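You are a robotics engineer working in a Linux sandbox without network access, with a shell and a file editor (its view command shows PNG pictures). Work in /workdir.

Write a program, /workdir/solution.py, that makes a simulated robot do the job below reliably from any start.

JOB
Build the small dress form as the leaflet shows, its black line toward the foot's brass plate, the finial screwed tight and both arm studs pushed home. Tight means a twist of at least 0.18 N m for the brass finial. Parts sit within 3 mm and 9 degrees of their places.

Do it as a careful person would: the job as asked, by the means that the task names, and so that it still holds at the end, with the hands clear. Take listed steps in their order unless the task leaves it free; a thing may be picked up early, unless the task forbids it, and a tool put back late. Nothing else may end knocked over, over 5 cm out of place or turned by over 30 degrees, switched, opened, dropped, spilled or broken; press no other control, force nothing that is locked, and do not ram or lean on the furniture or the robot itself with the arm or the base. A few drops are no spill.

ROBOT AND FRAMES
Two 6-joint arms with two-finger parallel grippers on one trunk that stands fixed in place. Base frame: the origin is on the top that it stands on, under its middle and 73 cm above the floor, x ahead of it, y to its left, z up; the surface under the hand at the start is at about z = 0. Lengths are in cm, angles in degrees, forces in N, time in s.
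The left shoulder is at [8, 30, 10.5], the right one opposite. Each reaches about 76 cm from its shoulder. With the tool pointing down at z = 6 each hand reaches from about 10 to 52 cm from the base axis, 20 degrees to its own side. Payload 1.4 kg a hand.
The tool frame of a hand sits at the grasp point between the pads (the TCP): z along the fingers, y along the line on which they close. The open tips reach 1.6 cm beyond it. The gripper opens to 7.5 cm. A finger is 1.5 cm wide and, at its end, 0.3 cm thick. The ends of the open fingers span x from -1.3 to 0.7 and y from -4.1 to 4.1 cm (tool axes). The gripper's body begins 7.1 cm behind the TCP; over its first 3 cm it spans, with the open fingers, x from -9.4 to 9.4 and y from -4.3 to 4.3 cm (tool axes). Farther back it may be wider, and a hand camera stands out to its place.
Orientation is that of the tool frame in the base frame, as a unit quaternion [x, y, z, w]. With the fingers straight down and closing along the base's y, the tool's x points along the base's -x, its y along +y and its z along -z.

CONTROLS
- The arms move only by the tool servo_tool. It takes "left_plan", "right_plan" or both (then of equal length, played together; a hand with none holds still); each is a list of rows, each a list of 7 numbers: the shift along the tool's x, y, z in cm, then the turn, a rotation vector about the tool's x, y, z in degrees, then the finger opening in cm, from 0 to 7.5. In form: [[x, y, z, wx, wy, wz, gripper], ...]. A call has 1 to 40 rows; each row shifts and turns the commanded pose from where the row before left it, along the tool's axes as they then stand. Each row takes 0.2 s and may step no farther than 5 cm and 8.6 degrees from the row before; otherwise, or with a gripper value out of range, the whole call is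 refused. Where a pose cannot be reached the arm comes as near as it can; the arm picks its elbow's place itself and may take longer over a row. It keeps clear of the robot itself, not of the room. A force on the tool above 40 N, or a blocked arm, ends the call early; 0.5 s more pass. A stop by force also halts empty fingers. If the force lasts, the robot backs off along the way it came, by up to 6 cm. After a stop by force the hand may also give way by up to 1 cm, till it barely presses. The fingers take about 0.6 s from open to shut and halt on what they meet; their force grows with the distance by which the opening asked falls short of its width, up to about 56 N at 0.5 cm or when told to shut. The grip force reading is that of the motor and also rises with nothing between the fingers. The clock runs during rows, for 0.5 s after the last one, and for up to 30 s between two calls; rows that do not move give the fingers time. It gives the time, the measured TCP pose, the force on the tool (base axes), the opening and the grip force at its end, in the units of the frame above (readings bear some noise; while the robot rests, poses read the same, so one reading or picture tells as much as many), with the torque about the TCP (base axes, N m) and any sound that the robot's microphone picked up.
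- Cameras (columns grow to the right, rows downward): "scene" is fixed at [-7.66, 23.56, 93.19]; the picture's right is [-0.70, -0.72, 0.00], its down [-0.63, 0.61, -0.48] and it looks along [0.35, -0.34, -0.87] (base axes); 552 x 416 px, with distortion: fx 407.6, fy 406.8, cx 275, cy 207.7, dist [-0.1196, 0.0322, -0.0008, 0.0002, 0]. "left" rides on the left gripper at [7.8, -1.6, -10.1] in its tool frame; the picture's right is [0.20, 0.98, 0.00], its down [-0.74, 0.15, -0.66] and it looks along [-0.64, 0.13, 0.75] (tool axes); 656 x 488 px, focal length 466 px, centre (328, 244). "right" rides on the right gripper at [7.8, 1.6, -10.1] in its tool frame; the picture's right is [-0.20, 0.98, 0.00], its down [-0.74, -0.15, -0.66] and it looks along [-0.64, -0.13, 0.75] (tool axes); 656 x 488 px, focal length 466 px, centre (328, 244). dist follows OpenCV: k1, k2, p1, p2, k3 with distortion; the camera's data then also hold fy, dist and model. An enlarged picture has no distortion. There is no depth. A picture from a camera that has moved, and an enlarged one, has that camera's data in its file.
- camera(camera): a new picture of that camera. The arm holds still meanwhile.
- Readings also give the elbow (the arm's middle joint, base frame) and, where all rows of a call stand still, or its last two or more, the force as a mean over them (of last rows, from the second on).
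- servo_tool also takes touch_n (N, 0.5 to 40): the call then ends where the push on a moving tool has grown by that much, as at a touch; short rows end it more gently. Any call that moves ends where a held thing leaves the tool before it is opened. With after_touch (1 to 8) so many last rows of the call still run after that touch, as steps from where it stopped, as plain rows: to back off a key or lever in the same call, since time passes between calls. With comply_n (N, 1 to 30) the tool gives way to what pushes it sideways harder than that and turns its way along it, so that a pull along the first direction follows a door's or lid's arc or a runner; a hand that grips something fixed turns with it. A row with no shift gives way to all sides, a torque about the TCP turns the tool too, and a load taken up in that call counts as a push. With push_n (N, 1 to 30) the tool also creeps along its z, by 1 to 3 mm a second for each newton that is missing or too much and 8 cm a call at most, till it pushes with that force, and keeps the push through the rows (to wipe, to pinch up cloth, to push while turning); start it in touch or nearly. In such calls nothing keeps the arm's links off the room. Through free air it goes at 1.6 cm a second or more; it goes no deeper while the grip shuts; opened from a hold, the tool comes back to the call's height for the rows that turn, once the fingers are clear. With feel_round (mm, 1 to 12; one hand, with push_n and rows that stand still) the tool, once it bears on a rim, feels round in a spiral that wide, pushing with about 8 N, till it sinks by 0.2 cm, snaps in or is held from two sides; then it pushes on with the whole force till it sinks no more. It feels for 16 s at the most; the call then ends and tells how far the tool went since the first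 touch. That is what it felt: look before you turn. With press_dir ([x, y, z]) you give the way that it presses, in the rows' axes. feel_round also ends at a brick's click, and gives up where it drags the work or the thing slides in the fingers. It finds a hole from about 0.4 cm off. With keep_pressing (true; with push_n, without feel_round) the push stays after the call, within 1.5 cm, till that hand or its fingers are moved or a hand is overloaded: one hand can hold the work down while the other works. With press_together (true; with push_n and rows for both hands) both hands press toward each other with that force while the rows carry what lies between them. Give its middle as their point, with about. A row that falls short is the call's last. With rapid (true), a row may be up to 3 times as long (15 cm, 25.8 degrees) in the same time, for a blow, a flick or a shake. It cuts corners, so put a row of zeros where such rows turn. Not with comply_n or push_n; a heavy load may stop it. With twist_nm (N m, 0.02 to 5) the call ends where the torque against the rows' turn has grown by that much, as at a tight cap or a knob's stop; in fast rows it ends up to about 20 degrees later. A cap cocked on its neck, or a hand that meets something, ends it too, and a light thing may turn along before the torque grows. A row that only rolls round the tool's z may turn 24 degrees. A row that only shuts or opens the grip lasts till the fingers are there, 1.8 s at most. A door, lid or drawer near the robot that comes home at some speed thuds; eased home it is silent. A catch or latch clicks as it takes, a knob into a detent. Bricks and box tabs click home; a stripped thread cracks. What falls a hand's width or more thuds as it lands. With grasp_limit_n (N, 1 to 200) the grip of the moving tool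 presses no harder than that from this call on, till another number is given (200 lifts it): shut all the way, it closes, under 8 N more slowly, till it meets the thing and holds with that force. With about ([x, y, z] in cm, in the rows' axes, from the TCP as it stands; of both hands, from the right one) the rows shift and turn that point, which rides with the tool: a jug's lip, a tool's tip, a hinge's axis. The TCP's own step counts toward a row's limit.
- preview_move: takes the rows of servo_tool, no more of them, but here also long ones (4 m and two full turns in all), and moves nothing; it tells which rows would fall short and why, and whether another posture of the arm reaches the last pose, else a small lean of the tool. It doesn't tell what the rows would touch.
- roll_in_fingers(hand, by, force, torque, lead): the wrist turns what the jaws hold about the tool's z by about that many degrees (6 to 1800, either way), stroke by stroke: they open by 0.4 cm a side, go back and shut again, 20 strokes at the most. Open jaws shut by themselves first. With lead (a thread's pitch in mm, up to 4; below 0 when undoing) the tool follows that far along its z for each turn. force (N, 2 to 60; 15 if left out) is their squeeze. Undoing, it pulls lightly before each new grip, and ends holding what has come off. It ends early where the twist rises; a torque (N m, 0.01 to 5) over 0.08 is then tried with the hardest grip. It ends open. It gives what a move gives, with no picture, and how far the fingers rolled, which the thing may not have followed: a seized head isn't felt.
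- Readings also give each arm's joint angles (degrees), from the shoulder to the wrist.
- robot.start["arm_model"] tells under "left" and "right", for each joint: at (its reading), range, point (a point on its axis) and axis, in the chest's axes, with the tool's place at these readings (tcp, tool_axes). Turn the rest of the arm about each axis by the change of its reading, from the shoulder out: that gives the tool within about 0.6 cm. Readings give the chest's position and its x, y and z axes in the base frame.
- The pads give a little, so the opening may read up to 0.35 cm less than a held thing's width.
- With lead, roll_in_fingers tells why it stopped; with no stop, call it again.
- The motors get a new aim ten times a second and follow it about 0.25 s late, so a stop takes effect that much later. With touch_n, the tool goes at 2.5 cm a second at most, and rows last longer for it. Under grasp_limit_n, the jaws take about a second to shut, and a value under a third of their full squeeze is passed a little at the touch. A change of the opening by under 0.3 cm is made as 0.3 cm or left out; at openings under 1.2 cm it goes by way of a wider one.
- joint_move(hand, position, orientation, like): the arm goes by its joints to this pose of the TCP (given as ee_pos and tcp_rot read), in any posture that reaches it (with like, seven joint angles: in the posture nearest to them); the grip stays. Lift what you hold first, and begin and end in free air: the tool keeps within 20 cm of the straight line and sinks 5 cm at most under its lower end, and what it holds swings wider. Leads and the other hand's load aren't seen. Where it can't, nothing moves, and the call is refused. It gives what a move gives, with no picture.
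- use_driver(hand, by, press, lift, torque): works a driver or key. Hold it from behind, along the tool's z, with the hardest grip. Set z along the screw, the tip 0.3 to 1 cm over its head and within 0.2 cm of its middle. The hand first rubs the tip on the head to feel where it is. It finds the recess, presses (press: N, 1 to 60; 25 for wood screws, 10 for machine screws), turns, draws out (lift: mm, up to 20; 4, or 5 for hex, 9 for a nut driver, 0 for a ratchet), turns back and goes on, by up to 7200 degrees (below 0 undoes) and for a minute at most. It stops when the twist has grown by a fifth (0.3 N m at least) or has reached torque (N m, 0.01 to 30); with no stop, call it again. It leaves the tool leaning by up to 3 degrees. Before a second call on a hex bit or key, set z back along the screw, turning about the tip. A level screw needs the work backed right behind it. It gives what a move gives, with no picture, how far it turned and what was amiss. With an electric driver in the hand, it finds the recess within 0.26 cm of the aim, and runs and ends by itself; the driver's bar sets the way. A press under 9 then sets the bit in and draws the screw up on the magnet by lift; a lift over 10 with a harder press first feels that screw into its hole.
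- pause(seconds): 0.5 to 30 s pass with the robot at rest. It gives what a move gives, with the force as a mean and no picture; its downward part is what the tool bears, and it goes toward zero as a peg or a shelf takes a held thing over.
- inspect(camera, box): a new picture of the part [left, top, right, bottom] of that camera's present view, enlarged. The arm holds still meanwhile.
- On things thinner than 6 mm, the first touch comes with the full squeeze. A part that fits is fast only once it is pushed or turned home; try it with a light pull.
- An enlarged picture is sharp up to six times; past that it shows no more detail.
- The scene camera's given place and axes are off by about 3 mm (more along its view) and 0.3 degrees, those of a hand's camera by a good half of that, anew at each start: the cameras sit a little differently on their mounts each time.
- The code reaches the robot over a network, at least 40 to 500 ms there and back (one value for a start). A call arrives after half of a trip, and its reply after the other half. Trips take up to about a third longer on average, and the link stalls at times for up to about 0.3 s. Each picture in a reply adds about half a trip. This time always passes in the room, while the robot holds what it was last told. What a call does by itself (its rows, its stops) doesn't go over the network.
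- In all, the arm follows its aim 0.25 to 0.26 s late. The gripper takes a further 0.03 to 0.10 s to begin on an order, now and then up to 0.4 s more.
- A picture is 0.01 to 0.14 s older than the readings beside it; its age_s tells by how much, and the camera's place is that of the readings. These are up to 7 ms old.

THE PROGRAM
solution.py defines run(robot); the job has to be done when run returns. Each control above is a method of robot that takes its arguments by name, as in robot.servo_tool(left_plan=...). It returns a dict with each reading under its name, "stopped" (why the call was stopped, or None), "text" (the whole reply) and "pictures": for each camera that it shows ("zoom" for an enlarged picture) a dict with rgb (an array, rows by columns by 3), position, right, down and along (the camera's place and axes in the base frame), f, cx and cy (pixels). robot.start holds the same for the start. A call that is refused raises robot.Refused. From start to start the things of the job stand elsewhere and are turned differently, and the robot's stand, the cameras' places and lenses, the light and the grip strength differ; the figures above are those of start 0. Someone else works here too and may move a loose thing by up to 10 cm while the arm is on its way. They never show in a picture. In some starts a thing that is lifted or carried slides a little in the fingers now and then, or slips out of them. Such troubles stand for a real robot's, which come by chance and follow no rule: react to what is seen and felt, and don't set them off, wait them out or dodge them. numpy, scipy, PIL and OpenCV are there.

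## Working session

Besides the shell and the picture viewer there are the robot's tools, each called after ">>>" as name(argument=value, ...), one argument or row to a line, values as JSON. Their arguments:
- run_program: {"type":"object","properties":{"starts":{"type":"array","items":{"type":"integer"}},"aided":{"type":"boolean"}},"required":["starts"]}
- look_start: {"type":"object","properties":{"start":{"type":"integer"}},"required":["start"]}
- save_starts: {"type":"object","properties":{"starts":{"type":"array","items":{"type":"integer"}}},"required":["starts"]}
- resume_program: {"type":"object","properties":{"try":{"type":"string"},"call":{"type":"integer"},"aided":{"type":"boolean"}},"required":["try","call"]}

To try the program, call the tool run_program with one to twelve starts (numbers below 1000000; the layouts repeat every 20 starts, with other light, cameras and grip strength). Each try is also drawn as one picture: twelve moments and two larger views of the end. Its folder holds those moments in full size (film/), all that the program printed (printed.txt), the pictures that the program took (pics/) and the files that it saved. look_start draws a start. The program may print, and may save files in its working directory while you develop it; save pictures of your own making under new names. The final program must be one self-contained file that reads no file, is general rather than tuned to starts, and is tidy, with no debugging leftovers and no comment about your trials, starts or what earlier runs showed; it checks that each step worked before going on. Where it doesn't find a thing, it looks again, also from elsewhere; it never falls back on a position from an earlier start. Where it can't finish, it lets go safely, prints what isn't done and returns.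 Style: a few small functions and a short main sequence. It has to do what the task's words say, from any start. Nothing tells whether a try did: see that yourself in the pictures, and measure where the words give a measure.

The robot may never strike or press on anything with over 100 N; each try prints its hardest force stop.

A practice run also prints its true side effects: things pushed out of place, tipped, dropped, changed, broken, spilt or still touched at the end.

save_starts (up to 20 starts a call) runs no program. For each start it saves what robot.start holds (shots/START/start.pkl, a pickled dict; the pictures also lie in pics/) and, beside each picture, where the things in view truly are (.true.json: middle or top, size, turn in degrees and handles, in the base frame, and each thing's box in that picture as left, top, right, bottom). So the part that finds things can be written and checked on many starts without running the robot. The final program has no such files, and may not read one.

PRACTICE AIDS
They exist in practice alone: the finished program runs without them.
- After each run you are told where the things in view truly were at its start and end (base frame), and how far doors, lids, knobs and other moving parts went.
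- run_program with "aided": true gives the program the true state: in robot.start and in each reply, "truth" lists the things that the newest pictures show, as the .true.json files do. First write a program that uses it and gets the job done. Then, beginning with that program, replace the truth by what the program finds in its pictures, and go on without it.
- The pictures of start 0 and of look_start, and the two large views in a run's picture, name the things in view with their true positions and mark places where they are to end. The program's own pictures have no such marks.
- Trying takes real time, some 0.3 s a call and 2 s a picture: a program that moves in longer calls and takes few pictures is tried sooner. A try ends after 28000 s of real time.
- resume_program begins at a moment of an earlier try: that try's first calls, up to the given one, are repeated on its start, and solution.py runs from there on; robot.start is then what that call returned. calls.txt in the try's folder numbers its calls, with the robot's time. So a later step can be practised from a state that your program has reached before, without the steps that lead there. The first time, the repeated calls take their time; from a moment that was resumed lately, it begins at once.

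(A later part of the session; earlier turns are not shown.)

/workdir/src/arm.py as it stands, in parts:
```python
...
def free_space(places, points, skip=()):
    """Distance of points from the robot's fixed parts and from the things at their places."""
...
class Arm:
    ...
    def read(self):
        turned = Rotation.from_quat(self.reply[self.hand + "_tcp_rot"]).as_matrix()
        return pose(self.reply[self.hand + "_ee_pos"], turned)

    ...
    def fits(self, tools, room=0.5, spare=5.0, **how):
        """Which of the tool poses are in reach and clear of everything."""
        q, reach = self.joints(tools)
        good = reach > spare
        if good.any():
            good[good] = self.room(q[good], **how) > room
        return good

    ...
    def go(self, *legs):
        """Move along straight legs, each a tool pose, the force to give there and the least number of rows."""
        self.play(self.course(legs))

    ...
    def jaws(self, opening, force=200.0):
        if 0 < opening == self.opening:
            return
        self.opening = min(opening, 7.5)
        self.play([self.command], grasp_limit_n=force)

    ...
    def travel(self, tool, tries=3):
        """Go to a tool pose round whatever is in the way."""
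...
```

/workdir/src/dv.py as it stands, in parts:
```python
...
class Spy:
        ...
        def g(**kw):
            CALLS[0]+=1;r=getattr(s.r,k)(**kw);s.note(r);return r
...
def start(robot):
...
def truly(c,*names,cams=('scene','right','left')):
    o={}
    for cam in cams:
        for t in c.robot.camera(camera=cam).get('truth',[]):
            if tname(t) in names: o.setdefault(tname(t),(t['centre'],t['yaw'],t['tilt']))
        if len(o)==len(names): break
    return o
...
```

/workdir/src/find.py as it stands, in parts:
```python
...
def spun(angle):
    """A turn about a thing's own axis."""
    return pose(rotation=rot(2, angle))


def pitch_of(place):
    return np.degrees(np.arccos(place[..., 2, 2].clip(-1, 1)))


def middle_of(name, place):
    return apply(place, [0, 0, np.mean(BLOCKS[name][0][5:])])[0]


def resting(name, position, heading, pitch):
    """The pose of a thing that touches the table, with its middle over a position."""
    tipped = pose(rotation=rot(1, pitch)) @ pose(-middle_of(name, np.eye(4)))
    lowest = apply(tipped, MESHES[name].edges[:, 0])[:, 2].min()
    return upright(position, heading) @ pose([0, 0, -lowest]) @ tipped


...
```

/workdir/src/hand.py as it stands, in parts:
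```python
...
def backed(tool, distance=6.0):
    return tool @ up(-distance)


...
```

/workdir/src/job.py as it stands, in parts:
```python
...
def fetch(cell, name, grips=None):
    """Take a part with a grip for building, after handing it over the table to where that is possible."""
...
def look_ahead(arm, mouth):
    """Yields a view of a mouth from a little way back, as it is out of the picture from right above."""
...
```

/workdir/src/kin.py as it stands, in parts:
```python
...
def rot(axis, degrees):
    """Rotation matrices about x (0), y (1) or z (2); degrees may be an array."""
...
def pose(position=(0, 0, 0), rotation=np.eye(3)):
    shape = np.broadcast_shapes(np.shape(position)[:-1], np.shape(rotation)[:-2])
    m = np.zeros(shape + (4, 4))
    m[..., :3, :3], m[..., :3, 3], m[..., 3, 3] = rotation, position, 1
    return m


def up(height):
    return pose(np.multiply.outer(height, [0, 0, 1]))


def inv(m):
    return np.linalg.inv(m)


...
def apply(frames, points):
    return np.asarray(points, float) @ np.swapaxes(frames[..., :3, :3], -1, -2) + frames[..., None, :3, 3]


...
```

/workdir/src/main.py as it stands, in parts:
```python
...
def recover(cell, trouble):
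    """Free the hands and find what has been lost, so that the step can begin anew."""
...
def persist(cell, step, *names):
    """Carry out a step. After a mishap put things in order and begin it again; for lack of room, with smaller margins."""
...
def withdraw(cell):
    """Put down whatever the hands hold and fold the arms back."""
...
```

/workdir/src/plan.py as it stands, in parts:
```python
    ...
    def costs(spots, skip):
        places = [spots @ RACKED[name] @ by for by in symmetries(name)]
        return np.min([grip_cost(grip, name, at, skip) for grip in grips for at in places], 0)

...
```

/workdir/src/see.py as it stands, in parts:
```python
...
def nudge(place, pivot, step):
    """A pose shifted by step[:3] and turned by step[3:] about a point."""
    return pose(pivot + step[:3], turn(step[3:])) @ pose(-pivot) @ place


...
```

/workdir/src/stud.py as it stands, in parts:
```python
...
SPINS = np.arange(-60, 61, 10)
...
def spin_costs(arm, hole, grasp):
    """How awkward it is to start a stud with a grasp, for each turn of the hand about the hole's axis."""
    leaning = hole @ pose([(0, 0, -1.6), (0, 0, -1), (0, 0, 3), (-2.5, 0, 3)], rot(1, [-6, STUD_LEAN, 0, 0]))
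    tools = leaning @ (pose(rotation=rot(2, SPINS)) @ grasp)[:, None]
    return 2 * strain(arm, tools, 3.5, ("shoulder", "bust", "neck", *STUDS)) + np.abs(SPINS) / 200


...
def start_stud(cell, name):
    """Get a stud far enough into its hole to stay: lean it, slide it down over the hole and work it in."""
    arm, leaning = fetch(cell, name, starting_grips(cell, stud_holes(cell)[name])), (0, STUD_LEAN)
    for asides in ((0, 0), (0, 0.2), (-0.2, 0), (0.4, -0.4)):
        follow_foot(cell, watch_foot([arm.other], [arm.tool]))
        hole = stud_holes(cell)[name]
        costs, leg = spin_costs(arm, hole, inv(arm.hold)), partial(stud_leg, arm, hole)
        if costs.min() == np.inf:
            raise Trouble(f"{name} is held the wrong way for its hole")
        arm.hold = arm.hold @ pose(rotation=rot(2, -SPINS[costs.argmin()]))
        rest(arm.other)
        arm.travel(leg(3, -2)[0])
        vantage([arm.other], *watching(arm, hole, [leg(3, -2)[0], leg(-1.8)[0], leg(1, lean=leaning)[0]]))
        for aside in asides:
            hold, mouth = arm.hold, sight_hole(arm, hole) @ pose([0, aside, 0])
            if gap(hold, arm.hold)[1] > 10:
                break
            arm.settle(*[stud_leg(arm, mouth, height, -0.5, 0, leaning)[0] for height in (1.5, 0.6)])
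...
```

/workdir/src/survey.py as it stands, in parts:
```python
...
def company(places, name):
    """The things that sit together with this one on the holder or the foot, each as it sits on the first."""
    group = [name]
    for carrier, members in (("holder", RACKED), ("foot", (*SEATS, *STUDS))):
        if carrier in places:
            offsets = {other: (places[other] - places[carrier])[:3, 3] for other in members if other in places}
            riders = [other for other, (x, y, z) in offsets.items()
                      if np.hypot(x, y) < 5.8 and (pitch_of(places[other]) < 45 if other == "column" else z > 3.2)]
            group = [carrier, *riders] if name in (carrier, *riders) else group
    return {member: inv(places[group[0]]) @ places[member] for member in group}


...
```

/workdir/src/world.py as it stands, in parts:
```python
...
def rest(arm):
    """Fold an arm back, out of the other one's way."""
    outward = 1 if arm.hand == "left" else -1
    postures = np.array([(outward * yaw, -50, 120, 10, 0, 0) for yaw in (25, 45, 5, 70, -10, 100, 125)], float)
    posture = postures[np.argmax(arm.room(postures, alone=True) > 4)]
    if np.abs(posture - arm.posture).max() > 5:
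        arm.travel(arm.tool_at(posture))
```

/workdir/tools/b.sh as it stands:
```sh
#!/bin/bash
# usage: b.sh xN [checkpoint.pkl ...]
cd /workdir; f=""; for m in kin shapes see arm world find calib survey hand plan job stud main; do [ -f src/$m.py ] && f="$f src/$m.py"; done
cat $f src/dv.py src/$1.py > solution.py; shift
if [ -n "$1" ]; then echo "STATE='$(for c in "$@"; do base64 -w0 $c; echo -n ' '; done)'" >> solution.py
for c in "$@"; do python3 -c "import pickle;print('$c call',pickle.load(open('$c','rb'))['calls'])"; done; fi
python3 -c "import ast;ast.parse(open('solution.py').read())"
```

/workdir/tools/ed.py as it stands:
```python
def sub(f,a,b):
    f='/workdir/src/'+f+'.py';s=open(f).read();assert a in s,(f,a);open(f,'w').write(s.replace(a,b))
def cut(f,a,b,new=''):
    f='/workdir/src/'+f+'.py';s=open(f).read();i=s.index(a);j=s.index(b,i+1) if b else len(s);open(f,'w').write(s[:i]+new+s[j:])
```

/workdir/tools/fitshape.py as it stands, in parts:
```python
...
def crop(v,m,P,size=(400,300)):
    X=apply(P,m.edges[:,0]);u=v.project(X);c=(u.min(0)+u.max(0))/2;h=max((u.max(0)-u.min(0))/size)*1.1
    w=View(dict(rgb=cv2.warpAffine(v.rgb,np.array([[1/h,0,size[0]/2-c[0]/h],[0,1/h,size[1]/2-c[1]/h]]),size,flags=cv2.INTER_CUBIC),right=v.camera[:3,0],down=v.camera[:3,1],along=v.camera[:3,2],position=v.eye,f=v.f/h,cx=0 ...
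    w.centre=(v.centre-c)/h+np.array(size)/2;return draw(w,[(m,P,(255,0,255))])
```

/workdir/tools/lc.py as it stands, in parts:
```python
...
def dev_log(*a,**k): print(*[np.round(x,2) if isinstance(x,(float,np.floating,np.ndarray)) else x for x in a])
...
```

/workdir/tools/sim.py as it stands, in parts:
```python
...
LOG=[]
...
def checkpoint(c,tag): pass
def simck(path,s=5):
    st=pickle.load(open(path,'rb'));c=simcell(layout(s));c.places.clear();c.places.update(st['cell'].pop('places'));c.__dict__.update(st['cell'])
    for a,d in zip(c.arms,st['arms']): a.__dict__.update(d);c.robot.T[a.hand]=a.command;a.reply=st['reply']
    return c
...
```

```bash
cd /workdir; cat > /tmp/e.py <<'EOF'
exec(open('tools/ed.py').read())
sub('survey','''(pitch_of(places[other]) < 45 if other == "column" else z > 3.2)]''','''z > (0.6 if other == "column" and pitch_of(places[other]) < 45 else 3.2)]''')
sub('stud','(pose(rotation=rot(2, SPINS)) @ grasp)','(spun(SPINS) @ grasp)')
sub('stud','pose(rotation=rot(2, -SPINS[costs.argmin()]))','spun(-SPINS[costs.argmin()])')
EOF
python3 /tmp/e.py; cat tools/sim.py | cut -c1-220
```

```text
exec(open('/workdir/tools/off.py').read())
os.makedirs('/tmp/simwd',exist_ok=True)
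class Kin:
    class Refused(Exception): pass
    def __init__(s):
        s.T={h:forward(h,np.array([25 if h=='left' else -25,-50,120,10,0,0.])) for h in BASE};s.w=dict(left=7.5,right=7.5);s.t=0;s.start=s.reply();s.cell=None
    def reply(s):
        r=dict(stopped=None,text='',t=round(s.t))
        for h,T in s.T.items(): r.update({h+'_ee_pos':T[:3,3],h+'_tcp_rot':Rotation.from_matrix(T[:3,:3]).as_quat(),h+'_grip_width':s.w[h]})
        return r
    def preview_move(s,**k): return dict(text='every row is in reach')
    def servo_tool(s,**k):
        for h in BASE:
            for r in k.get(h+'_plan',[]): s.T[h]=s.T[h]@pose(r[:3],turn(r[3:6]));s.t+=.2;s.w[h]=r[6] or (s.w[h] if getattr(s.cell,h).held or k.get("grasp_limit_n")==6 else max(s.w[h]-2.3,0))
        s.t+=1;return s.reply()
    def joint_move(s,**k): return s.reply()
def locate(arm,name): pass
def check_hold(arm): pass
def dev_preview(*a): pass
LOG=[]
def dev_log(*a,quiet=False): LOG.append(' '.join(map(fmt,a)))
def simcell(T):
    c=Cell.__new__(Cell);c.robot=Kin();c.robot.cell=c;c.places=dict(T)
    if 'holder' in T: c.places.update({n:T['holder']@a for n,a in RACKED.items()})
    c.left,c.right=c.arms=[Arm(c.robot,h,c.places) for h in('left','right')];c.left.other,c.right.other=c.right,c.left
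    for a in c.arms: a.mount=mount0(a.hand);a.doubt=0
    c.top=cv2.convexHull(np.array([p[:2,3] for p in T.values()]+[b[:2] for b in BASE.values()],'f4'));return c
def dev_reply(a): pass
def line_up(arm,name,mouth): return mouth
def checkpoint(c,tag): pass
def simck(path,s=5):
    st=pickle.load(open(path,'rb'));c=simcell(layout(s));c.places.clear();c.places.update(st['cell'].pop('places'));c.__dict__.update(st['cell'])
    for a,d in zip(c.arms,st['arms']): a.__dict__.update(d);c.robot.T[a.hand]=a.command;a.reply=st['reply']
    return c
class FV: eye=np.zeros(3)
def locate(arm,name):
    v=FV();v.eye=(arm.tool@arm.mount)[:3,3];return v
def line_vote(view,name,place): return 1 if place is SIMC[-1].places[name] else -1
SIMC=[];_sc=simcell
def simcell(T): SIMC.append(_sc(T));return SIMC[-1]
def line_up(arm,mouth): return mouth
def locate(arm,name,spread=None,e=None):
    v=FV();v.eye=(arm.tool@arm.mount)[:3,3];return v
def triangulate(*a): return np.eye(4)
def tie(*a): pass
def fit(views,mesh,guesses,*a,**k): return Fit(guesses[0]@up(-.4*(mesh in(MESHES['stud 1'],MESHES['stud 2']))),.8,1)
def dev_fit(*a): pass
def true_studs(c): pass
def keep_track(c): pass
def survey(c): pass
Arm.look=lambda a:None
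LEAN=[0]
def lean_from_above(c):
    for a in c.arms: stand_aside(a,c.scene.eye,apply(c.places['foot'],[(0,0,27),(0,0,1)]))
    LEAN[0]+=1;return np.array([LEAN[0]%2,0,0.])
_rp=Kin.reply
def _reply(s):
    r=_rp(s);s.n=getattr(s,'n',0)+1
    for h in BASE:
        r[h+'_moment']=[0,0,.6];r[h+'_contact_force']=np.zeros(3)
        a=getattr(getattr(s,'cell',None),h,None)
        if a and a.held in STUDS and abs((a.aim@a.hold)[2,3]-21.08)>.9 and abs((a.aim@a.hold)[2,3]-21.08)<1.1: r[h+'_ee_pos']=r[h+'_ee_pos']-[0,0,(a.aim@a.hold)[2,3]-21.08]
    return r
Kin.reply=_reply
def simrun(s):
    c=simcell(layout(s));c.holes=None;j=json.load(open(f'/workdir/shots/{s}/pics/000_scene.json'));c.scene=View(dict(pickle.load(open(f'/workdir/shots/{s}/start.pkl','rb'))['pictures']['scene']),c.blocked);LOG.clear();T=
    for title,step in STEPS.items():
        t=time.time()
        for k in range(3):
            try:
                if k: recover(c,Trouble())
                step[0](c,*step[1:]);break
            except Trouble as e:
                import traceback;print('  ',s,title,'FAIL',e,[f.name for f in traceback.extract_tb(e.__traceback__)[1:]])
        else: break
        T.append(round(time.time()-t))
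    print(s,[l for l in LOG if l.startswith(('site','NO','drag','pin'))],'moves',' '.join(l.split()[1] for l in LOG if l.startswith('move')),'t',round(c.robot.t),'cpu',T[1:2],sum(T));return c
del STEPS['find the parts']
Arm.bent=lambda a,q,f:forward(a.hand,q)
def both_views(arm,side_on=False): return None,None
def bare_hole(v,h,l=0): return None
def look_over(c,n): return pitch_of(c.places[n])
_sc2=simcell
def simcell(T):
    c=_sc2(T);c.fallen=set();c.twists=[];c.holder_place=T.get('holder');return c
def line_up(arm,mouth,*e): return mouth
def triangulate(*a,**k): return np.eye(4)
def undo_swing(arm,least): return False
```

```bash
cd /workdir; cat > tools/lsim.py <<'EOF'
import sys
exec(open('/workdir/tools/sim.py').read())
R=np.random.default_rng(int(sys.argv[1]))
def shut_on2(arm,name,f=shut_on):
    f(arm,name)
    if name=='column': w=1.35 if abs(arm.hold[1,0])>.7 else .95;arm.robot.w[arm.hand]=w;arm.reply=dict(arm.reply,**{arm.hand+'_grip_width':w})
shut_on=shut_on2
F=sorted(glob.glob('runs/063*/ck_02.pkl')+glob.glob('runs/054*/ck_02.pkl'))
for f in R.permutation(F)[:int(sys.argv[2])]:
    c=simck(f);LOG.clear();foot=c.places['foot'];del c.places['column']
    for a in c.arms: a.barred=[];a.command=a.read;c.robot.T[a.hand]=a.read
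    for _ in range(500):
        h=R.uniform(0,360);roll=90*(R.random()<.25);P=resting('column',foot[:3,3]+rot(2,h+R.normal()*15)[:,0]*R.uniform(17,22),h,92)@spun(roll)
        if free_space(c.places,apply(P,np.linspace((0,0,0),(0,0,25),15))).min()>.8: break
    c.places['column']=P;t=time.time();res='FAIL'
    for k in range(4):
        c.left.leeway=c.right.leeway=.25*k
        try:
            if k: recover(c,E)
            arm,mouth=fetch(c,'column'),foot@up(3.38);list(look_ahead(arm,mouth));arm.travel(mouth@up(3)@inv(arm.hold));g=inv(arm.hold);res=f'ok {arm.hand} h {g[2,3]:.1f} tilt {np.degrees(np.arccos(-g[2,2])):.0f}';break
        except Trouble as e:
            import traceback;E=e;print('   ',e,[x.name for x in traceback.extract_tb(e.__traceback__)[1:]])
    print(f[5:18],'h',round(h),'roll',roll,middle_of('column',P)[:2].round(),res,[l for l in LOG if l.startswith('move')],round(time.time()-t))
EOF
(timeout 500 python3 -u tools/lsim.py 1 10 > /tmp/l1.txt 2>&1 &) ; timeout 500 python3 -u tools/lsim.py 2 10 2>&1 | cut -c1-250; cat /tmp/l1.txt | cut -c1-250
```

```text
063_start216/ h 67 roll 0 [29. 16.] ok right h 7.5 tilt 58 ['move column left 1.40 2.21 inf [ 47.58 -27.69]'] 2
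063_start213/ h 146 roll 0 [ 6. 10.] ok left h 7.5 tilt 58 ['move column left 1.00 1.55 2.28 [40.49 25.14]'] 4
    no way to take the column ['fetch', 'bring', 'next_move']
    no way to take the column ['fetch', 'bring', 'next_move']
    no way to take the column ['fetch', 'bring', 'next_move']
    no way to take the column ['fetch', 'bring', 'next_move']
063_start211/ h 179 roll 0 [-1. -7.] FAIL [] 9
    no way to take the column ['fetch', 'bring', 'next_move']
063_start203/ h 182 roll 0 [2. 8.] ok left h 7.5 tilt 58 ['move column right 1.20 2.34 inf [ 35.42 -15.03]'] 5
063_start208/ h 298 roll 90 [ 44. -15.] ok right h 7.5 tilt 66 [] 4
054_start192/ h 76 roll 0 [29. 20.] ok left h 7.5 tilt 58 [] 2
054_start191/ h 67 roll 0 [31. 13.] ok left h 7.5 tilt 58 [] 2
063_start219/ h 312 roll 0 [ 40. -15.] ok right h 7.5 tilt 66 ['move column right 1.00 1.44 1.44 [ 28.94 -35.11]'] 4
063_start200/ h 139 roll 0 [ 8. 11.] ok right h 7.5 tilt 58 ['move column right 1.20 1.80 inf [ 33.25 -33.29]'] 4
063_start210/ h 31 roll 0 [48. 20.] ok left h 7.5 tilt 58 ['move column left 1.20 1.85 inf [38.5   2.73]'] 4
054_start184/ h 175 roll 0 [12. 15.] ok right h 7.5 tilt 58 ['move column right 1.00 1.68 inf [ 46.38 -27.7 ]'] 4
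063_start200/ h 195 roll 0 [ 5. -7.] ok right h 7.5 tilt 58 ['move column left 1.20 2.93 inf [35.62 -4.85]', 'move column right 1.00 1.44 inf [ 32.9  -38.39]'] 5
063_start216/ h 213 roll 0 [  3. -10.] ok right h 7.5 tilt 58 [] 2
063_start208/ h 69 roll 90 [41. 17.] ok right h 7.5 tilt 58 ['move column left 1.20 1.62 2.27 [ 30.18 -23.61]'] 5
    no way to take the column ['fetch', 'bring', 'next_move']
    no way to take the column ['fetch', 'bring', 'next_move']
    no way to take the column ['fetch', 'bring', 'next_move']
    no way to take the column ['fetch', 'bring', 'next_move']
054_start192/ h 212 roll 90 [  5. -14.] FAIL [] 9
063_start214/ h 92 roll 90 [28. 21.] ok left h 7.5 tilt 58 [] 4
063_start219/ h 142 roll 0 [ 7. 12.] ok left h 7.5 tilt 58 ['move column left 1.20 1.78 inf [ 31.56 -11.03]'] 4
063_start205/ h 285 roll 0 [ 40. -13.] ok right h 7.5 tilt 76 ['move column left 1.00 1.38 1.38 [33.88 -8.13]'] 4
```

```bash
cd /workdir; cat > src/x28.py <<'EOF'
MAXT=7
def run(robot):
    cell=start(robot);cell.done=[]
    persist(cell,survey);checkpoint(cell,'01');persist(cell,place_foot);checkpoint(cell,'02')
    persist(cell,fetch,'column');arm=[a for a in cell.arms if a.held][0];mouth=cell.places['foot']@up(3.38)
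    R=np.random.default_rng(int(abs(robot.start['left_ee_pos'][0])*1000));rest(arm.other)
    for _ in range(50):
        h=R.uniform(-110,110);d=rot(2,h)[:,0];T=nudge(mouth@up(1.2),mouth[:3,3],np.r_[d*R.choice([0.9,3.2]),np.cross([0,0,1],d)*10])@inv(arm.hold)
        if arm.fits(T[None],room=0.2)[0] and T[:3,2]@d>-0.3: break
    arm.travel(up(2)@T);arm.go((T,0,4));arm.jaws(4.5);arm.go((backed(T,6),0,4));arm.jaws(0)
    dev_log('DROPPED',h,truly(cell,'column'));checkpoint(cell,'dropped')
    try:
        persist(cell,set_column);checkpoint(cell,'03');dev_log('SET',truly(cell,'column','foot'))
    except Trouble as e: dev_log('FAILED',e)
    withdraw(cell)
EOF
tools/b.sh x28
```

```text
(no output)
```

>>> run_program(
  starts=[1,3,5,8,11,13,16,19],
  aided=true,
)

```text
start 1: the program ran to its end; ended at 1062 s after 564 calls; force stops 0; side effects: none; picture: runs/064_start1/film.png
truly, at the start (base frame, cm): black foot middle [23.5, -0.2, 1.7], turned 37.0 degrees; column middle [36.8, -18.4, 13.5], turned -94.0 degrees; turned stem middle [18.8, -41.2, 1.9], turned 47.0 degrees; hem plate middle [25.4, 28.4, 0.4], turned -61.0 degrees; hip section middle [39.5, 23.0, 1.8], turned 55.0 degrees; waist section middle [40.6, -46.6, 1.6], turned -55.0 degrees; rib section middle [38.4, -2.7, 1.0], turned -101.0 degrees; bust section middle [24.9, 40.4, 1.3], turned -142.0 degrees; neck section middle [30.3, -33.5, 0.9], turned -107.0 degrees; neck plate middle [64.5, -34.4, 0.4], turned -150.0 degrees; arm stud middle [30.1, -16.1, 4.0], turned 86.0 degrees; brass finial middle [17.9, -20.4, 1.4], turned 10.0 degrees; parts holder middle [33.8, -18.2, 2.5], turned -94.0 degrees; dress form leaflet middle [64.0, -4.1, 13.3], turned -89.0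 degrees
truly, at the end (base frame, cm): black foot middle [22.3, 2.8, 1.7], turned 102.0 degrees; column middle [39.4, 0.5, 1.4], turned -33.0 degrees; turned stem middle [18.8, -41.2, 1.9], turned 47.0 degrees; hem plate middle [25.4, 28.4, 0.4], turned -61.0 degrees; hip section middle [39.5, 23.0, 1.8], turned 55.0 degrees; waist section middle [40.6, -46.6, 1.6], turned -55.0 degrees; rib section middle [38.5, -4.2, 1.0], turned -102.0 degrees; bust section middle [24.9, 40.4, 1.3], turned -142.0 degrees; shoulder section middle [44.8, 7.8, 1.7], turned -112.0 degrees; neck section middle [30.3, -33.5, 0.9], turned -107.0 degrees; neck plate middle [64.5, -34.4, 0.4], turned -150.0 degrees; arm stud middle [30.0, -16.1, 4.0], turned 69.0 degrees; brass finial middle [17.9, -20.4, 1.4], turned 10.0 degrees
DROPPED 38.97 {'column': ([39.4, 0.5, 1.4], -33.0, 93)}
TROUBLE 1 212 392.10 the column is not where it was < set_column join line_up both_views look_at_load
TROUBLE 2 343 653.20 cannot find the column < recover find_again
TROUBLE 3 354 669.60 the column is not where it was < set_column fetch take close_on look_down_at locate
found again column [32.87 -2.97  1.53] 92.00
TROUBLE 4 419 777.60 the column is not where it was < set_column fetch bring take close_on look_down_at locate
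TROUBLE 5 557 1051.50 cannot find the column < recover find_again
FAILED cannot find the column

start 3: the program ran to its end; ended at 773 s after 442 calls; force stops 0; side effects: none; picture: runs/064_start3/film.png
truly, at the start (base frame, cm): black foot middle [36.0, 11.1, 1.7], turned -177.0 degrees; column middle [46.7, -5.7, 13.5], turned -88.0 degrees; turned stem middle [10.0, -1.5, 1.9], turned 114.0 degrees; hem plate middle [15.6, 21.6, 0.4], turned -102.0 degrees; hip section middle [27.5, 43.6, 1.8], turned 77.0 degrees; waist section middle [40.1, -20.1, 1.6], turned -34.0 degrees; rib section middle [41.7, 26.4, 1.0], turned 43.0 degrees; bust section middle [13.0, 43.5, 1.3], turned -98.0 degrees; shoulder section middle [42.4, 50.9, 1.7], turned -34.0 degrees; neck section middle [46.1, 11.9, 0.9], turned 178.0 degrees; neck plate middle [15.9, 3.2, 0.4], turned -87.0 degrees; arm stud middle [39.8, -4.1, 4.0], turned 92.0 degrees; arm stud middle [40.0, -7.8, 4.0], turned 92.0 degrees; brass finial middle [34.0, -3.7, 1.4], turned 16.0 degrees; dress form leaflet middle [62.5, 21.1, 13.3], turned -94.0 degrees; parts holder middle [43.7, -5.8, 2.5], turned -88.0 degrees
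truly, at the end (base frame, cm): black foot middle [20.7, 2.2, 1.7], turned 102.0 degrees; column middle [24.9, -13.8, 1.8], turned 104.0 degrees; turned stem middle [10.0, -1.5, 1.9], turned 114.0 degrees; hem plate middle [15.6, 21.6, 0.4], turned -102.0 degrees; hip section middle [27.5, 43.6, 1.8], turned 77.0 degrees; waist section middle [40.1, -20.1, 1.6], turned -34.0 degrees; rib section middle [41.7, 26.4, 1.0], turned 43.0 degrees; bust section middle [13.0, 43.5, 1.3], turned -98.0 degrees; shoulder section middle [42.4, 50.9, 1.7], turned -34.0 degrees; neck plate middle [28.9, 31.7, 0.4], turned -106.0 degrees; arm stud middle [40.4, -4.3, 4.0], turned 34.0 degrees; arm stud middle [40.4, -8.1, 4.0], turned 152.0 degrees; brass finial middle [34.0, -3.7, 1.4], turned 16.0 degrees; parts holder middle [44.2, -6.1, 2.5], turned -89.0 degrees; dress form leaflet middle [62.5, 21.1, 13.3], turned -94.0 degrees
TROUBLE 1 210 475.70 the foot is not where it was < place_foot bring take close_on locate
found again foot [33.39 15.74  0.  ] 0.00
DROPPED -71.21 {'column': ([24.9, -13.8, 1.8], 104.0, 96)}
TROUBLE 2 322 640.30 the column is not where it was < set_column join line_up both_views look_at_load
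found again column [24.26  1.81  1.53] 92.00
TROUBLE 3 351 672.30 the column is not where it was < set_column fetch bring take close_on look_down_at locate
found again column [24.26  1.81  1.53] 92.00
TROUBLE 4 373 696.90 the column is not where it was < set_column fetch bring take close_on look_down_at locate
found again column [24.2   2.08  1.53] 92.00
TROUBLE 5 395 721.60 the column is not where it was < set_column fetch bring take close_on look_down_at locate
found again column [24.2   1.84  1.53] 92.00
TROUBLE 6 417 746.10 the column is not where it was < set_column fetch bring take close_on look_down_at locate
found again column [24.25  1.8   1.53] 92.00
TROUBLE 7 439 770.60 the column is not where it was < set_column fetch take close_on look_down_at locate

start 5: the program ran to its end; ended at 1043 s after 518 calls; force stops 0; side effects: none; picture: runs/064_start5/film.png
truly, at the start (base frame, cm): black foot middle [24.7, 0.1, 1.7], turned 162.0 degrees; column middle [36.3, -17.1, 13.5], turned -80.0 degrees; turned stem middle [29.0, -31.7, 1.9], turned -159.0 degrees; hem plate middle [32.5, 20.7, 0.4], turned 53.0 degrees; hip section middle [47.5, 38.6, 1.8], turned -56.0 degrees; waist section middle [43.4, -29.4, 1.6], turned -1.0 degrees; rib section middle [16.2, 14.5, 1.0], turned 43.0 degrees; bust section middle [44.4, 25.3, 1.3], turned -170.0 degrees; shoulder section middle [23.8, 35.7, 1.7], turned 167.0 degrees; neck section middle [10.3, -0.6, 0.9], turned 43.0 degrees; neck plate middle [25.9, -41.4, 0.4], turned 64.0 degrees; arm stud middle [29.2, -16.4, 4.0], turned 99.0 degrees; brass finial middle [39.6, -39.4, 1.4], turned 172.0 degrees; parts holder middle [33.3, -17.6, 2.5], turned -80.0 degrees; dress form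 leaflet middle [63.1, 1.9, 13.3], turned -93.0 degrees
truly, at the end (base frame, cm): black foot middle [25.4, 1.6, 1.7], turned 85.0 degrees; column middle [30.8, -13.5, 2.2], turned 99.0 degrees; turned stem middle [29.0, -31.7, 1.9], turned -159.0 degrees; hem plate middle [32.5, 20.7, 0.4], turned 53.0 degrees; hip section middle [47.5, 38.6, 1.8], turned -56.0 degrees; waist section middle [43.4, -29.4, 1.6], turned -1.0 degrees; rib section middle [16.2, 14.5, 1.0], turned 43.0 degrees; bust section middle [44.4, 25.3, 1.3], turned -170.0 degrees; shoulder section middle [23.8, 35.7, 1.7], turned 167.0 degrees; neck section middle [10.3, -0.6, 0.9], turned 43.0 degrees; neck plate middle [25.9, -41.4, 0.4], turned 64.0 degrees; brass finial middle [39.6, -39.4, 1.4], turned 172.0 degrees
DROPPED -60.15 {'column': ([30.8, -13.5, 2.2], 99.0, 94)}
TROUBLE 1 224 417.30 the column is not where it was < set_column join line_up both_views look_at_load
TROUBLE 2 363 726.10 cannot find the column < recover find_again
TROUBLE 3 376 754.10 the column is not where it was < set_column fetch take close_on look_down_at locate
TROUBLE 4 511 1029.90 cannot find the column < recover find_again
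FAILED cannot find the column

start 8: the program ran to its end; ended at 570 s after 382 calls; force stops 0; side effects: fm column is still touched; picture: runs/064_start8/film.png
truly, at the start (base frame, cm): black foot middle [33.1, -7.3, 1.7], turned -172.0 degrees; column middle [44.6, -33.4, 13.5], turned -107.0 degrees; turned stem middle [55.2, -42.0, 1.9], turned -67.0 degrees; hem plate middle [47.8, 21.7, 0.4], turned -115.0 degrees; hip section middle [35.3, 27.5, 1.8], turned 89.0 degrees; waist section middle [22.8, -49.6, 1.6], turned 20.0 degrees; rib section middle [16.5, -4.2, 1.0], turned 124.0 degrees; bust section middle [13.9, 17.3, 1.3], turned -91.0 degrees; shoulder section middle [32.4, 14.9, 1.7], turned 107.0 degrees; neck section middle [39.1, -20.1, 0.9], turned -27.0 degrees; neck plate middle [44.5, -52.2, 0.4], turned -15.0 degrees; arm stud middle [38.6, -29.6, 4.0], turned 73.0 degrees; arm stud middle [37.5, -33.2, 4.0], turned 73.0 degrees; brass finial middle [64.6, -39.9, 1.4], turned -178.0 degrees; parts holder middle [41.7, -32.5, 2.5], turned -107.0 degrees; dress form leaflet middle [63.6, -12.7, 13.3], turned -91.0 degrees
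truly, at the end (base frame, cm): black foot middle [28.3, -1.6, 1.7], turned 101.0 degrees; column middle [22.5, -3.1, 13.9], turned -63.0 degrees; turned stem middle [55.2, -42.0, 1.9], turned -67.0 degrees; hem plate middle [47.8, 21.7, 0.4], turned -115.0 degrees; hip section middle [35.3, 27.5, 1.8], turned 89.0 degrees; waist section middle [22.8, -49.6, 1.6], turned 20.0 degrees; rib section middle [13.1, -6.5, 1.0], turned 155.0 degrees; bust section middle [13.9, 17.3, 1.3], turned -91.0 degrees; shoulder section middle [32.4, 14.9, 1.7], turned 107.0 degrees; neck section middle [39.1, -20.1, 0.9], turned -27.0 degrees; neck plate middle [44.5, -52.2, 0.4], turned -15.0 degrees; arm stud middle [39.3, -29.7, 4.0], turned 90.0 degrees; arm stud middle [38.3, -33.3, 4.0], turned 34.0 degrees; brass finial middle [64.6, -39.9, 1.4], turned -178.0 degrees; parts holder middle [42.5, -32.6, 2.5], turned -107.0 degrees; dress form leaflet middle [63.6, -12.7, 13.3], turned -91.0 degrees
DROPPED -85.31 {'column': ([24.7, -6.2, 15.2], -76.0, 24)}
TROUBLE 1 199 313.20 the column is not where it was < set_column join line_up both_views triangulate
TROUBLE 2 222 344.20 the column is not where it was < set_column join line_up both_views triangulate
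TROUBLE 3 245 374.20 the foot is not where it was < set_column join line_up triangulate
found again foot [27.86 -1.99  0.  ] 0.00
TROUBLE 4 279 419.30 the foot is not where it was < set_column join line_up triangulate
found again foot [27.86 -1.99  0.  ] 0.00
TROUBLE 5 313 465.50 the column is not where it was < set_column join line_up both_views triangulate
TROUBLE 6 356 529.90 the column is not where it was < set_column join line_up both_views triangulate
TROUBLE 7 379 562.50 the column is not where it was < set_column join line_up both_views triangulate

start 11: the program ran to its end; ended at 662 s after 385 calls; force stops 0; side effects: none; picture: runs/064_start11/film.png
truly, at the start (base frame, cm): black foot middle [36.5, 17.0, 1.7], turned -89.0 degrees; column middle [47.1, -5.1, 13.5], turned -98.0 degrees; turned stem middle [26.7, -25.4, 1.9], turned -101.0 degrees; hem plate middle [22.4, 17.3, 0.4], turned 108.0 degrees; hip section middle [49.2, 52.7, 1.8], turned -162.0 degrees; waist section middle [48.0, -21.8, 1.6], turned 171.0 degrees; rib section middle [19.9, 35.6, 1.0], turned 61.0 degrees; bust section middle [33.9, 40.2, 1.3], turned -23.0 degrees; shoulder section middle [46.1, 41.7, 1.7], turned 97.0 degrees; neck section middle [23.5, -13.2, 0.9], turned 89.0 degrees; neck plate middle [25.9, -3.4, 0.4], turned -57.0 degrees; arm stud middle [40.1, -5.9, 4.0], turned 82.0 degrees; brass finial middle [23.7, 6.9, 1.4], turned -129.0 degrees; dress form leaflet middle [62.6, 19.4, 13.3], turned -90.0 degrees; parts holder middle [44.1, -4.6, 2.5], turned -98.0 degrees
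truly, at the end (base frame, cm): black foot middle [21.8, 1.6, 1.7], turned -78.0 degrees; column middle [31.3, -14.0, 1.2], turned 34.0 degrees; turned stem middle [26.7, -25.4, 1.9], turned -101.0 degrees; hem plate middle [22.4, 17.3, 0.4], turned 108.0 degrees; hip section middle [49.2, 52.7, 1.8], turned -162.0 degrees; waist section middle [48.0, -21.8, 1.6], turned 171.0 degrees; bust section middle [33.9, 40.2, 1.3], turned -23.0 degrees; shoulder section middle [46.1, 41.7, 1.7], turned 97.0 degrees; neck section middle [23.5, -13.2, 0.9], turned 89.0 degrees; neck plate middle [28.9, -16.6, 0.4], turned -85.0 degrees; arm stud middle [40.0, -6.1, 4.0], turned 56.0 degrees; brass finial middle [31.6, 28.2, 1.4], turned -145.0 degrees
TROUBLE 1 216 428.10 the foot is not where it was < place_foot bring take close_on locate
found again foot [40.76 25.29  0.  ] 0.00
DROPPED -46.88 {'column': ([31.3, -14.0, 1.2], 34.0, 93)}
TROUBLE 2 332 604.30 the column is not where it was < set_column join line_up both_views look_at_load
found again column [25.32 -4.13  1.53] 92.00
TROUBLE 3 358 634.00 no way to take the column < set_column fetch bring next_move
TROUBLE 4 364 641.20 no way to take the column < set_column fetch bring next_move
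TROUBLE 5 370 646.50 no way to take the column < set_column fetch bring next_move
TROUBLE 6 376 652.10 no way to take the column < set_column fetch bring next_move
TROUBLE 7 382 657.60 no way to take the column < set_column fetch bring next_move

start 13: the program ran to its end; ended at 941 s after 439 calls; force stops 0; side effects: none; picture: runs/064_start13/film.png
truly, at the start (base frame, cm): black foot middle [22.0, -1.8, 1.7], turned -77.0 degrees; column middle [32.9, -24.1, 13.5], turned -94.0 degrees; turned stem middle [55.0, -36.2, 1.9], turned 54.0 degrees; hem plate middle [13.9, 15.0, 0.4], turned -7.0 degrees; hip section middle [37.8, 31.8, 1.8], turned -140.0 degrees; waist section middle [28.7, -44.8, 1.6], turned -148.0 degrees; rib section middle [46.2, -16.6, 1.0], turned -110.0 degrees; bust section middle [18.3, 33.0, 1.3], turned 156.0 degrees; shoulder section middle [38.4, -0.1, 1.7], turned -45.0 degrees; neck section middle [15.0, -15.4, 0.9], turned 69.0 degrees; neck plate middle [42.2, -34.5, 0.4], turned 83.0 degrees; arm stud middle [26.0, -25.5, 4.0], turned 86.0 degrees; brass finial middle [43.2, -27.8, 1.4], turned 24.0 degrees; parts holder middle [29.9, -23.9, 2.5], turned -94.0 degrees; dress form leaflet middle [61.8, 7.6, 13.3], turned -90.0 degrees
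truly, at the end (base frame, cm): black foot middle [23.9, 1.0, 1.7], turned -66.0 degrees; column middle [32.6, -16.3, 1.1], turned 53.0 degrees; turned stem middle [55.0, -36.2, 1.9], turned 54.0 degrees; hem plate middle [13.9, 15.0, 0.4], turned -7.0 degrees; hip section middle [37.8, 31.8, 1.8], turned -140.0 degrees; waist section middle [28.7, -44.8, 1.6], turned -148.0 degrees; rib section middle [46.2, -16.6, 1.0], turned -110.0 degrees; bust section middle [18.3, 33.0, 1.3], turned 156.0 degrees; neck section middle [15.0, -15.4, 0.9], turned 69.0 degrees; neck plate middle [42.2, -34.5, 0.4], turned 83.0 degrees; arm stud middle [26.0, -25.9, 4.0], turned 34.0 degrees; brass finial middle [43.2, -27.8, 1.4], turned 24.0 degrees; parts holder middle [30.0, -24.4, 2.5], turned -96.0 degrees
DROPPED -41.84 {'column': ([32.6, -16.3, 1.1], 53.0, 91)}
TROUBLE 1 205 455.70 the column is not where it was < set_column join line_up both_views look_at_load
TROUBLE 2 329 748.50 cannot find the column < recover find_again
TROUBLE 3 340 766.20 the column is not where it was < set_column fetch take close_on look_down_at locate
found again column [ 40.41 -24.9    1.53] 92.00
TROUBLE 4 392 868.30 the column is not where it was < set_column fetch bring take close_on look_down_at locate
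found again column [ 40.43 -24.88   1.53] 92.00
TROUBLE 5 412 898.90 the column is not where it was < set_column fetch bring take close_on look_down_at locate
found again column [ 40.43 -24.89   1.53] 92.00
TROUBLE 6 432 929.60 the column is not where it was < set_column fetch bring take close_on look_down_at locate
FAILED the column is not where it was

start 16: the program ran to its end; ended at 635 s after 390 calls; force stops 0; side effects: fm column is still touched; picture: runs/064_start16/film.png
truly, at the start (base frame, cm): black foot middle [32.1, -12.8, 1.7], turned 92.0 degrees; column middle [37.1, -39.3, 13.5], turned -86.0 degrees; turned stem middle [35.1, -65.3, 1.9], turned 125.0 degrees; hem plate middle [21.3, -40.7, 0.4], turned 121.0 degrees; hip section middle [15.4, -17.7, 1.8], turned 163.0 degrees; waist section middle [5.4, -51.2, 1.6], turned 141.0 degrees; rib section middle [37.8, -26.1, 1.0], turned -126.0 degrees; bust section middle [22.9, 12.9, 1.3], turned 145.0 degrees; shoulder section middle [38.2, 1.0, 1.7], turned 60.0 degrees; neck section middle [35.6, -52.0, 0.9], turned -48.0 degrees; neck plate middle [41.7, -48.8, 0.4], turned 62.0 degrees; arm stud middle [30.1, -37.9, 4.0], turned 94.0 degrees; brass finial middle [43.9, -38.6, 1.4], turned 120.0 degrees; parts holder middle [34.1, -39.5, 2.5], turned -86.0 degrees
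truly, at the end (base frame, cm): black foot middle [20.1, -2.2, 1.7], turned 79.0 degrees; column middle [20.7, -5.8, 13.8], turned 96.0 degrees; turned stem middle [35.1, -65.3, 1.9], turned 125.0 degrees; hem plate middle [21.3, -40.7, 0.4], turned 121.0 degrees; hip section middle [15.7, -20.3, 1.8], turned 162.0 degrees; waist section middle [5.4, -51.2, 1.6], turned 141.0 degrees; rib section middle [37.8, -26.1, 1.0], turned -126.0 degrees; bust section middle [22.9, 12.9, 1.3], turned 145.0 degrees; shoulder section middle [38.2, 1.0, 1.7], turned 60.0 degrees; neck section middle [35.6, -52.0, 0.9], turned -48.0 degrees; neck plate middle [41.7, -48.8, 0.4], turned 62.0 degrees; arm stud middle [30.1, -38.1, 4.0], turned 88.0 degrees; brass finial middle [43.9, -38.6, 1.4], turned 120.0 degrees; parts holder middle [34.0, -39.9, 2.5], turned -88.0 degrees; dress form leaflet middle [61.9, -16.8, 13.3], turned -88.0 degrees
DROPPED -14.54 {'column': ([23.2, -6.3, 15.5], 82.0, 21)}
TROUBLE 1 249 455.80 the column is not where it was < set_column join line_up both_views triangulate
TROUBLE 2 272 485.70 the column is not where it was < set_column join line_up both_views triangulate
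TROUBLE 3 295 513.60 the column is not where it was < set_column join line_up both_views triangulate
TROUBLE 4 318 540.80 the column is not where it was < set_column join line_up both_views triangulate
TROUBLE 5 341 570.30 the column is not where it was < set_column join line_up both_views triangulate
TROUBLE 6 364 599.80 the column is not where it was < set_column join line_up both_views triangulate
TROUBLE 7 387 628.60 the column is not where it was < set_column join line_up both_views triangulate

start 19: the program ran to its end; ended at 509 s after 345 calls; force stops 0; side effects: none; picture: runs/064_start19/film.png
truly, at the start (base frame, cm): black foot middle [39.7, 1.6, 1.7], turned 109.0 degrees; column middle [36.9, -23.4, 13.5], turned -69.0 degrees; turned stem middle [31.8, -49.2, 1.9], turned 171.0 degrees; hem plate middle [18.6, -14.0, 0.4], turned 102.0 degrees; hip section middle [49.1, 29.9, 1.8], turned -163.0 degrees; waist section middle [55.9, -44.0, 1.6], turned 175.0 degrees; rib section middle [15.5, 19.7, 1.0], turned -15.0 degrees; bust section middle [32.4, 22.6, 1.3], turned 163.0 degrees; shoulder section middle [43.5, 16.7, 1.7], turned -106.0 degrees; neck section middle [26.0, -4.6, 0.9], turned 107.0 degrees; neck plate middle [46.4, -26.4, 0.4], turned 65.0 degrees; arm stud middle [29.9, -24.2, 4.0], turned 111.0 degrees; brass finial middle [45.8, -11.0, 1.4], turned -31.0 degrees; parts holder middle [34.1, -24.5, 2.5], turned -69.0 degrees; dress form leaflet middle [63.7, -7.8, 13.3], turned -90.0 degrees
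truly, at the end (base frame, cm): black foot middle [29.0, 6.0, 1.7], turned 114.0 degrees; column middle [29.0, 6.0, 14.1], turned -66.0 degrees; turned stem middle [31.8, -49.2, 1.9], turned 171.0 degrees; hem plate middle [18.6, -14.0, 0.4], turned 102.0 degrees; waist section middle [55.9, -44.0, 1.6], turned 175.0 degrees; rib section middle [15.5, 19.7, 1.0], turned -15.0 degrees; bust section middle [32.4, 22.6, 1.3], turned 163.0 degrees; shoulder section middle [43.5, 16.7, 1.7], turned -106.0 degrees; neck section middle [26.0, -4.6, 0.9], turned 107.0 degrees; neck plate middle [46.4, -26.4, 0.4], turned 65.0 degrees; arm stud middle [29.8, -24.5, 4.0], turned 160.0 degrees; brass finial middle [45.8, -11.0, 1.4], turned -31.0 degrees; parts holder middle [34.0, -24.9, 2.5], turned -70.0 degrees
DROPPED -85.31 {'column': ([33.2, -12.3, 1.0], 145.0, 92)}
TROUBLE 1 208 332.30 the column is not where it was < set_column join line_up both_views look_at_load
found again column [41.43 -1.78  1.53] 92.00
SET {'foot': ([29.0, 6.0, 1.7], 114.0, 0), 'column': ([29.0, 6.1, 14.1], -66.0, 0)}
```

```bash
cd /workdir; python3 - <<'EOF'
from PIL import Image
import glob
ims=[]
for s,t in ((1,2),(3,3),(5,2),(11,3),(13,2),(8,1)):
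    im=Image.open(f'runs/064_start{s}/t{t}scene.png').convert('RGB');ims.append(im.crop((130,80,430,330)).resize((540,450),Image.BICUBIC))
M=Image.new('RGB',(1620,900))
for k,i in enumerate(ims): M.paste(i,(k%3*540,k//3*450))
M.save('v/a.png')
EOF
for s in 1 3 5 13; do echo == $s; sed -n '/^TROUBLE.*set_column join/,$p' runs/064_start$s/log.txt | grep -v "^hand search\|^  blob" | awk '/stripe/{if($2<0.25){skip=1;next}else skip=0} /  bar/{if(skip)next} {print}' | cut -c1-130 | head -24; done
```

```text
== 1
TROUBLE 1 212 392.10 the column is not where it was < set_column join line_up both_views look_at_load
  stripe 0.41 10 [41.2 -0.4  1.2]
  bar [39.29 -0.91  0.74] 7.63 91.98 0 0.58 0.90 0.70 0.89
  bar [39.23 -0.4   1.41] 9.68 90.23 90 0.28 0.93 0.30 0.97
  bar [33.19 -2.09  0.44] -169.58 92.03 0 0.36 1.00 0.61 0.66
  bar [33.27 -0.78  0.76] -169.76 91.80 90 0.26 0.94 0.39 0.66
seen column 0.64 [26.76 -2.59  1.18]
  stripe 0.35 136 [33.2 12.   1.2]
  bar [37.47  7.74  1.32] 134.42 92.38 0 0.17 0.38 0.14 0.78
  bar [37.75  7.86  1.48] 130.80 91.46 90 0.16 0.35 0.15 0.72
  bar [41.11  8.35  1.09] -35.92 90.22 0 0.32 0.65 0.18 0.72
  bar [41.24  8.53  0.81] -36.15 90.88 90 0.15 0.56 0.15 0.69
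  stripe 0.26 160 [ 22.4 -41.6   1.2]
  bar [ 29.54 -44.31   2.51] 151.98 86.22 0 0.46 0.15 0.23 0.79
  bar [ 34.76 -41.41   3.04] 128.63 85.50 90 0.61 0.13 0.21 0.70
  bar [ 17.61 -45.04   1.36] -28.22 91.56 0 0.00 0.00 0.27 0.54
  bar [ 29.57 -45.21   0.79] -15.52 91.96 90 0.25 0.84 0.21 0.80
  stripe 0.41 10 [41.2 -0.4  1.2]
  bar [39.29 -0.91  0.74] 7.60 92.01 0 0.59 0.89 0.69 0.89
  bar [39.18 -0.49  1.46] 8.40 90.75 90 0.29 0.93 0.28 0.97
  bar [33.18 -2.09  0.44] -169.54 92.08 0 0.37 1.00 0.61 0.66
  bar [46.03  1.69  1.39] -170.07 91.29 90 0.18 0.38 0.30 0.76
seen column 0.64 [26.76 -2.58  1.18]
  stripe 0.27 8 [40.8  0.   1.2]
== 3
TROUBLE 2 322 640.30 the column is not where it was < set_column join line_up both_views look_at_load
  stripe 0.25 102 [24.8 -2.8  1.2]
  bar [25.83 -5.53  0.6 ] 97.27 91.54 0 0.59 0.24 0.84 0.37
  bar [25.49 -5.46  0.96] 97.19 92.13 90 0.21 0.35 0.36 0.38
  bar [ 26.66 -10.61   0.53] -79.05 92.52 0 0.36 0.56 0.71 0.53
  bar [25.9  -7.17  0.8 ] -79.06 92.05 90 0.34 0.44 0.35 0.49
seen column 0.54 [24.26  1.8   1.09]
found again column [24.26  1.81  1.53] 92.00
move column right 1.00 1.44 1.52 [ 33.49 -18.61]
locate 13 column 0.22 0.25 [0.29 2.74 0.28] [ 0.04 -0.02  2.78]
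TROUBLE 3 351 672.30 the column is not where it was < set_column fetch bring take close_on look_down_at locate
  stripe 0.25 102 [24.8 -2.8  1.2]
  bar [25.79 -5.32  0.61] 97.18 91.63 0 0.52 0.31 0.84 0.38
  bar [25.5  -5.52  0.96] 97.20 92.10 90 0.26 0.28 0.36 0.38
  bar [ 26.68 -10.6    0.51] -78.95 92.63 0 0.36 0.56 0.71 0.53
  bar [25.96 -7.52  0.8 ] -79.01 92.09 90 0.35 0.44 0.36 0.49
seen column 0.53 [24.26  1.8   1.09]
found again column [24.26  1.81  1.53] 92.00
move column right 1.00 1.46 1.48 [ 35.24 -11.28]
locate 14 column 0.28 0.22 [-0.78  3.02  0.14] [0.01 0.05 3.45]
TROUBLE 4 373 696.90 the column is not where it was < set_column fetch bring take close_on look_down_at locate
  stripe 0.25 102 [24.8 -2.8  1.2]
  bar [25.83 -5.54  0.6 ] 97.19 91.63 0 0.52 0.32 0.84 0.38
  bar [25.42 -5.15  0.98] 97.27 92.02 90 0.20 0.40 0.34 0.39
== 5
TROUBLE 1 224 417.30 the column is not where it was < set_column join line_up both_views look_at_load
  stripe 0.27 112 [ 32.  -16.    1.2]
  bar [ 35.84 -29.1    1.02] 111.28 93.32 0 0.23 0.95 0.21 0.67
  bar [ 35.42 -28.08   1.42] 112.00 92.68 90 0.38 0.96 0.24 0.73
  bar [ 31.4  -13.83   2.02] -69.43 92.43 0 0.52 0.97 0.55 0.99
  bar [ 31.76 -15.38   0.75] -69.12 91.69 90 0.40 0.85 0.45 0.80
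seen column 0.54 [26.96 -2.    2.55]
  stripe 0.33 156 [ 20.8 -48.4   1.2]
  bar [ 19.85 -52.42   1.33] -178.62 90.07 0 0.17 1.00 0.36 0.98
  bar [ 19.89 -50.23   1.13] 167.82 93.62 90 0.15 1.00 0.20 0.97
  bar [ 18.44 -46.39   0.81] -27.50 93.76 0 0.19 0.59 0.19 0.78
  bar [ 20.13 -42.02   1.31] -1.41 93.63 90 0.36 0.55 0.22 0.85
  stripe 0.39 146 [ 14.4 -39.6   1.2]
  bar [ 11.53 -36.68   0.96] 143.13 91.98 0 0.08 1.00 0.12 1.00
  bar [ 12.83 -37.55   1.01] 141.88 91.96 90 0.09 1.00 0.13 1.00
  bar [ 13.15 -38.06   1.16] -34.53 92.17 0 0.16 1.00 0.13 1.00
  bar [ 13.49 -38.19   1.18] -33.36 91.96 90 0.13 1.00 0.12 1.00
  stripe 0.31 146 [  7.2 -41.6   1.2]
  bar [ 14.43 -50.94   1.67] -174.85 90.59 0 0.28 1.00 0.36 1.00
  bar [ 15.57 -44.7    1.93] 143.25 88.82 90 0.22 1.00 0.22 1.00
  bar [  2.73 -38.99   1.51] -27.14 92.38 0 0.39 0.12 0.19 0.71
  bar [  1.46 -40.34   1.5 ] -45.31 90.94 90 0.34 0.11 0.17 0.70
TROUBLE 2 363 726.10 cannot find the column < recover find_again
locate 9 column 0.16 0.42 [-1.25  0.44 -1.49] [-0.02 -0.3  -7.99]
== 13
TROUBLE 1 205 455.70 the column is not where it was < set_column join line_up both_views look_at_load
  stripe 0.34 134 [  9.2 -40.    1.2]
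  bar [ 12.43 -43.49   0.8 ] 139.65 95.32 0 0.94 0.12 0.13 0.72
  bar [ 12.29 -43.65   0.83] 138.93 95.08 90 0.94 0.12 0.13 0.71
  bar [  9.58 -42.04   0.95] -49.74 92.45 0 0.17 1.00 0.12 0.92
  bar [  9.21 -40.46   1.07] -53.33 92.16 90 0.15 1.00 0.11 0.99
  stripe 0.26 134 [ 25.6 -11.2   1.2]
  bar [ 25.74 -13.4    1.24] 139.77 91.54 0 0.38 0.09 0.21 0.50
  bar [ 25.86 -13.78   1.22] 140.18 91.96 90 0.40 0.14 0.24 0.51
  bar [ 25.2  -10.64   0.78] -40.10 92.44 0 0.26 0.27 0.29 0.41
  bar [ 31.62 -16.64   1.68] -40.34 90.92 90 0.30 1.00 0.38 0.54
  stripe 0.27 124 [ 39.6 -23.2   1.2]
  bar [ 36.39 -21.45   0.56] 132.62 90.19 0 0.25 0.73 0.17 0.81
  bar [ 36.45 -22.16   0.43] 132.37 92.51 90 0.36 0.69 0.19 0.70
  bar [ 47.24 -29.38   0.85] -41.25 93.41 0 0.23 1.00 0.19 0.95
  bar [ 43.34 -33.51   0.59] -70.45 93.80 90 0.19 1.00 0.17 0.93
  stripe 0.34 142 [ 28.8 -13.6   1.2]
  bar [ 28.77 -13.57   1.25] 141.13 91.81 0 0.19 0.45 0.27 0.81
  bar [ 30.03 -13.     1.08] 143.20 92.07 90 0.32 0.10 0.34 0.56
  bar [ 32.23 -17.55   0.97] -39.36 91.23 0 0.36 1.00 0.40 0.82
  bar [ 32.59 -16.85   1.25] -35.92 90.64 90 0.34 1.00 0.30 0.77
  stripe 0.25 132 [ 40.8 -25.6   1.2]
  bar [ 34.49 -20.7    0.65] 136.70 93.08 0 0.24 0.65 0.43 0.51
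  bar [ 34.42 -20.76   0.74] 136.80 92.71 90 0.20 0.87 0.31 0.52
```

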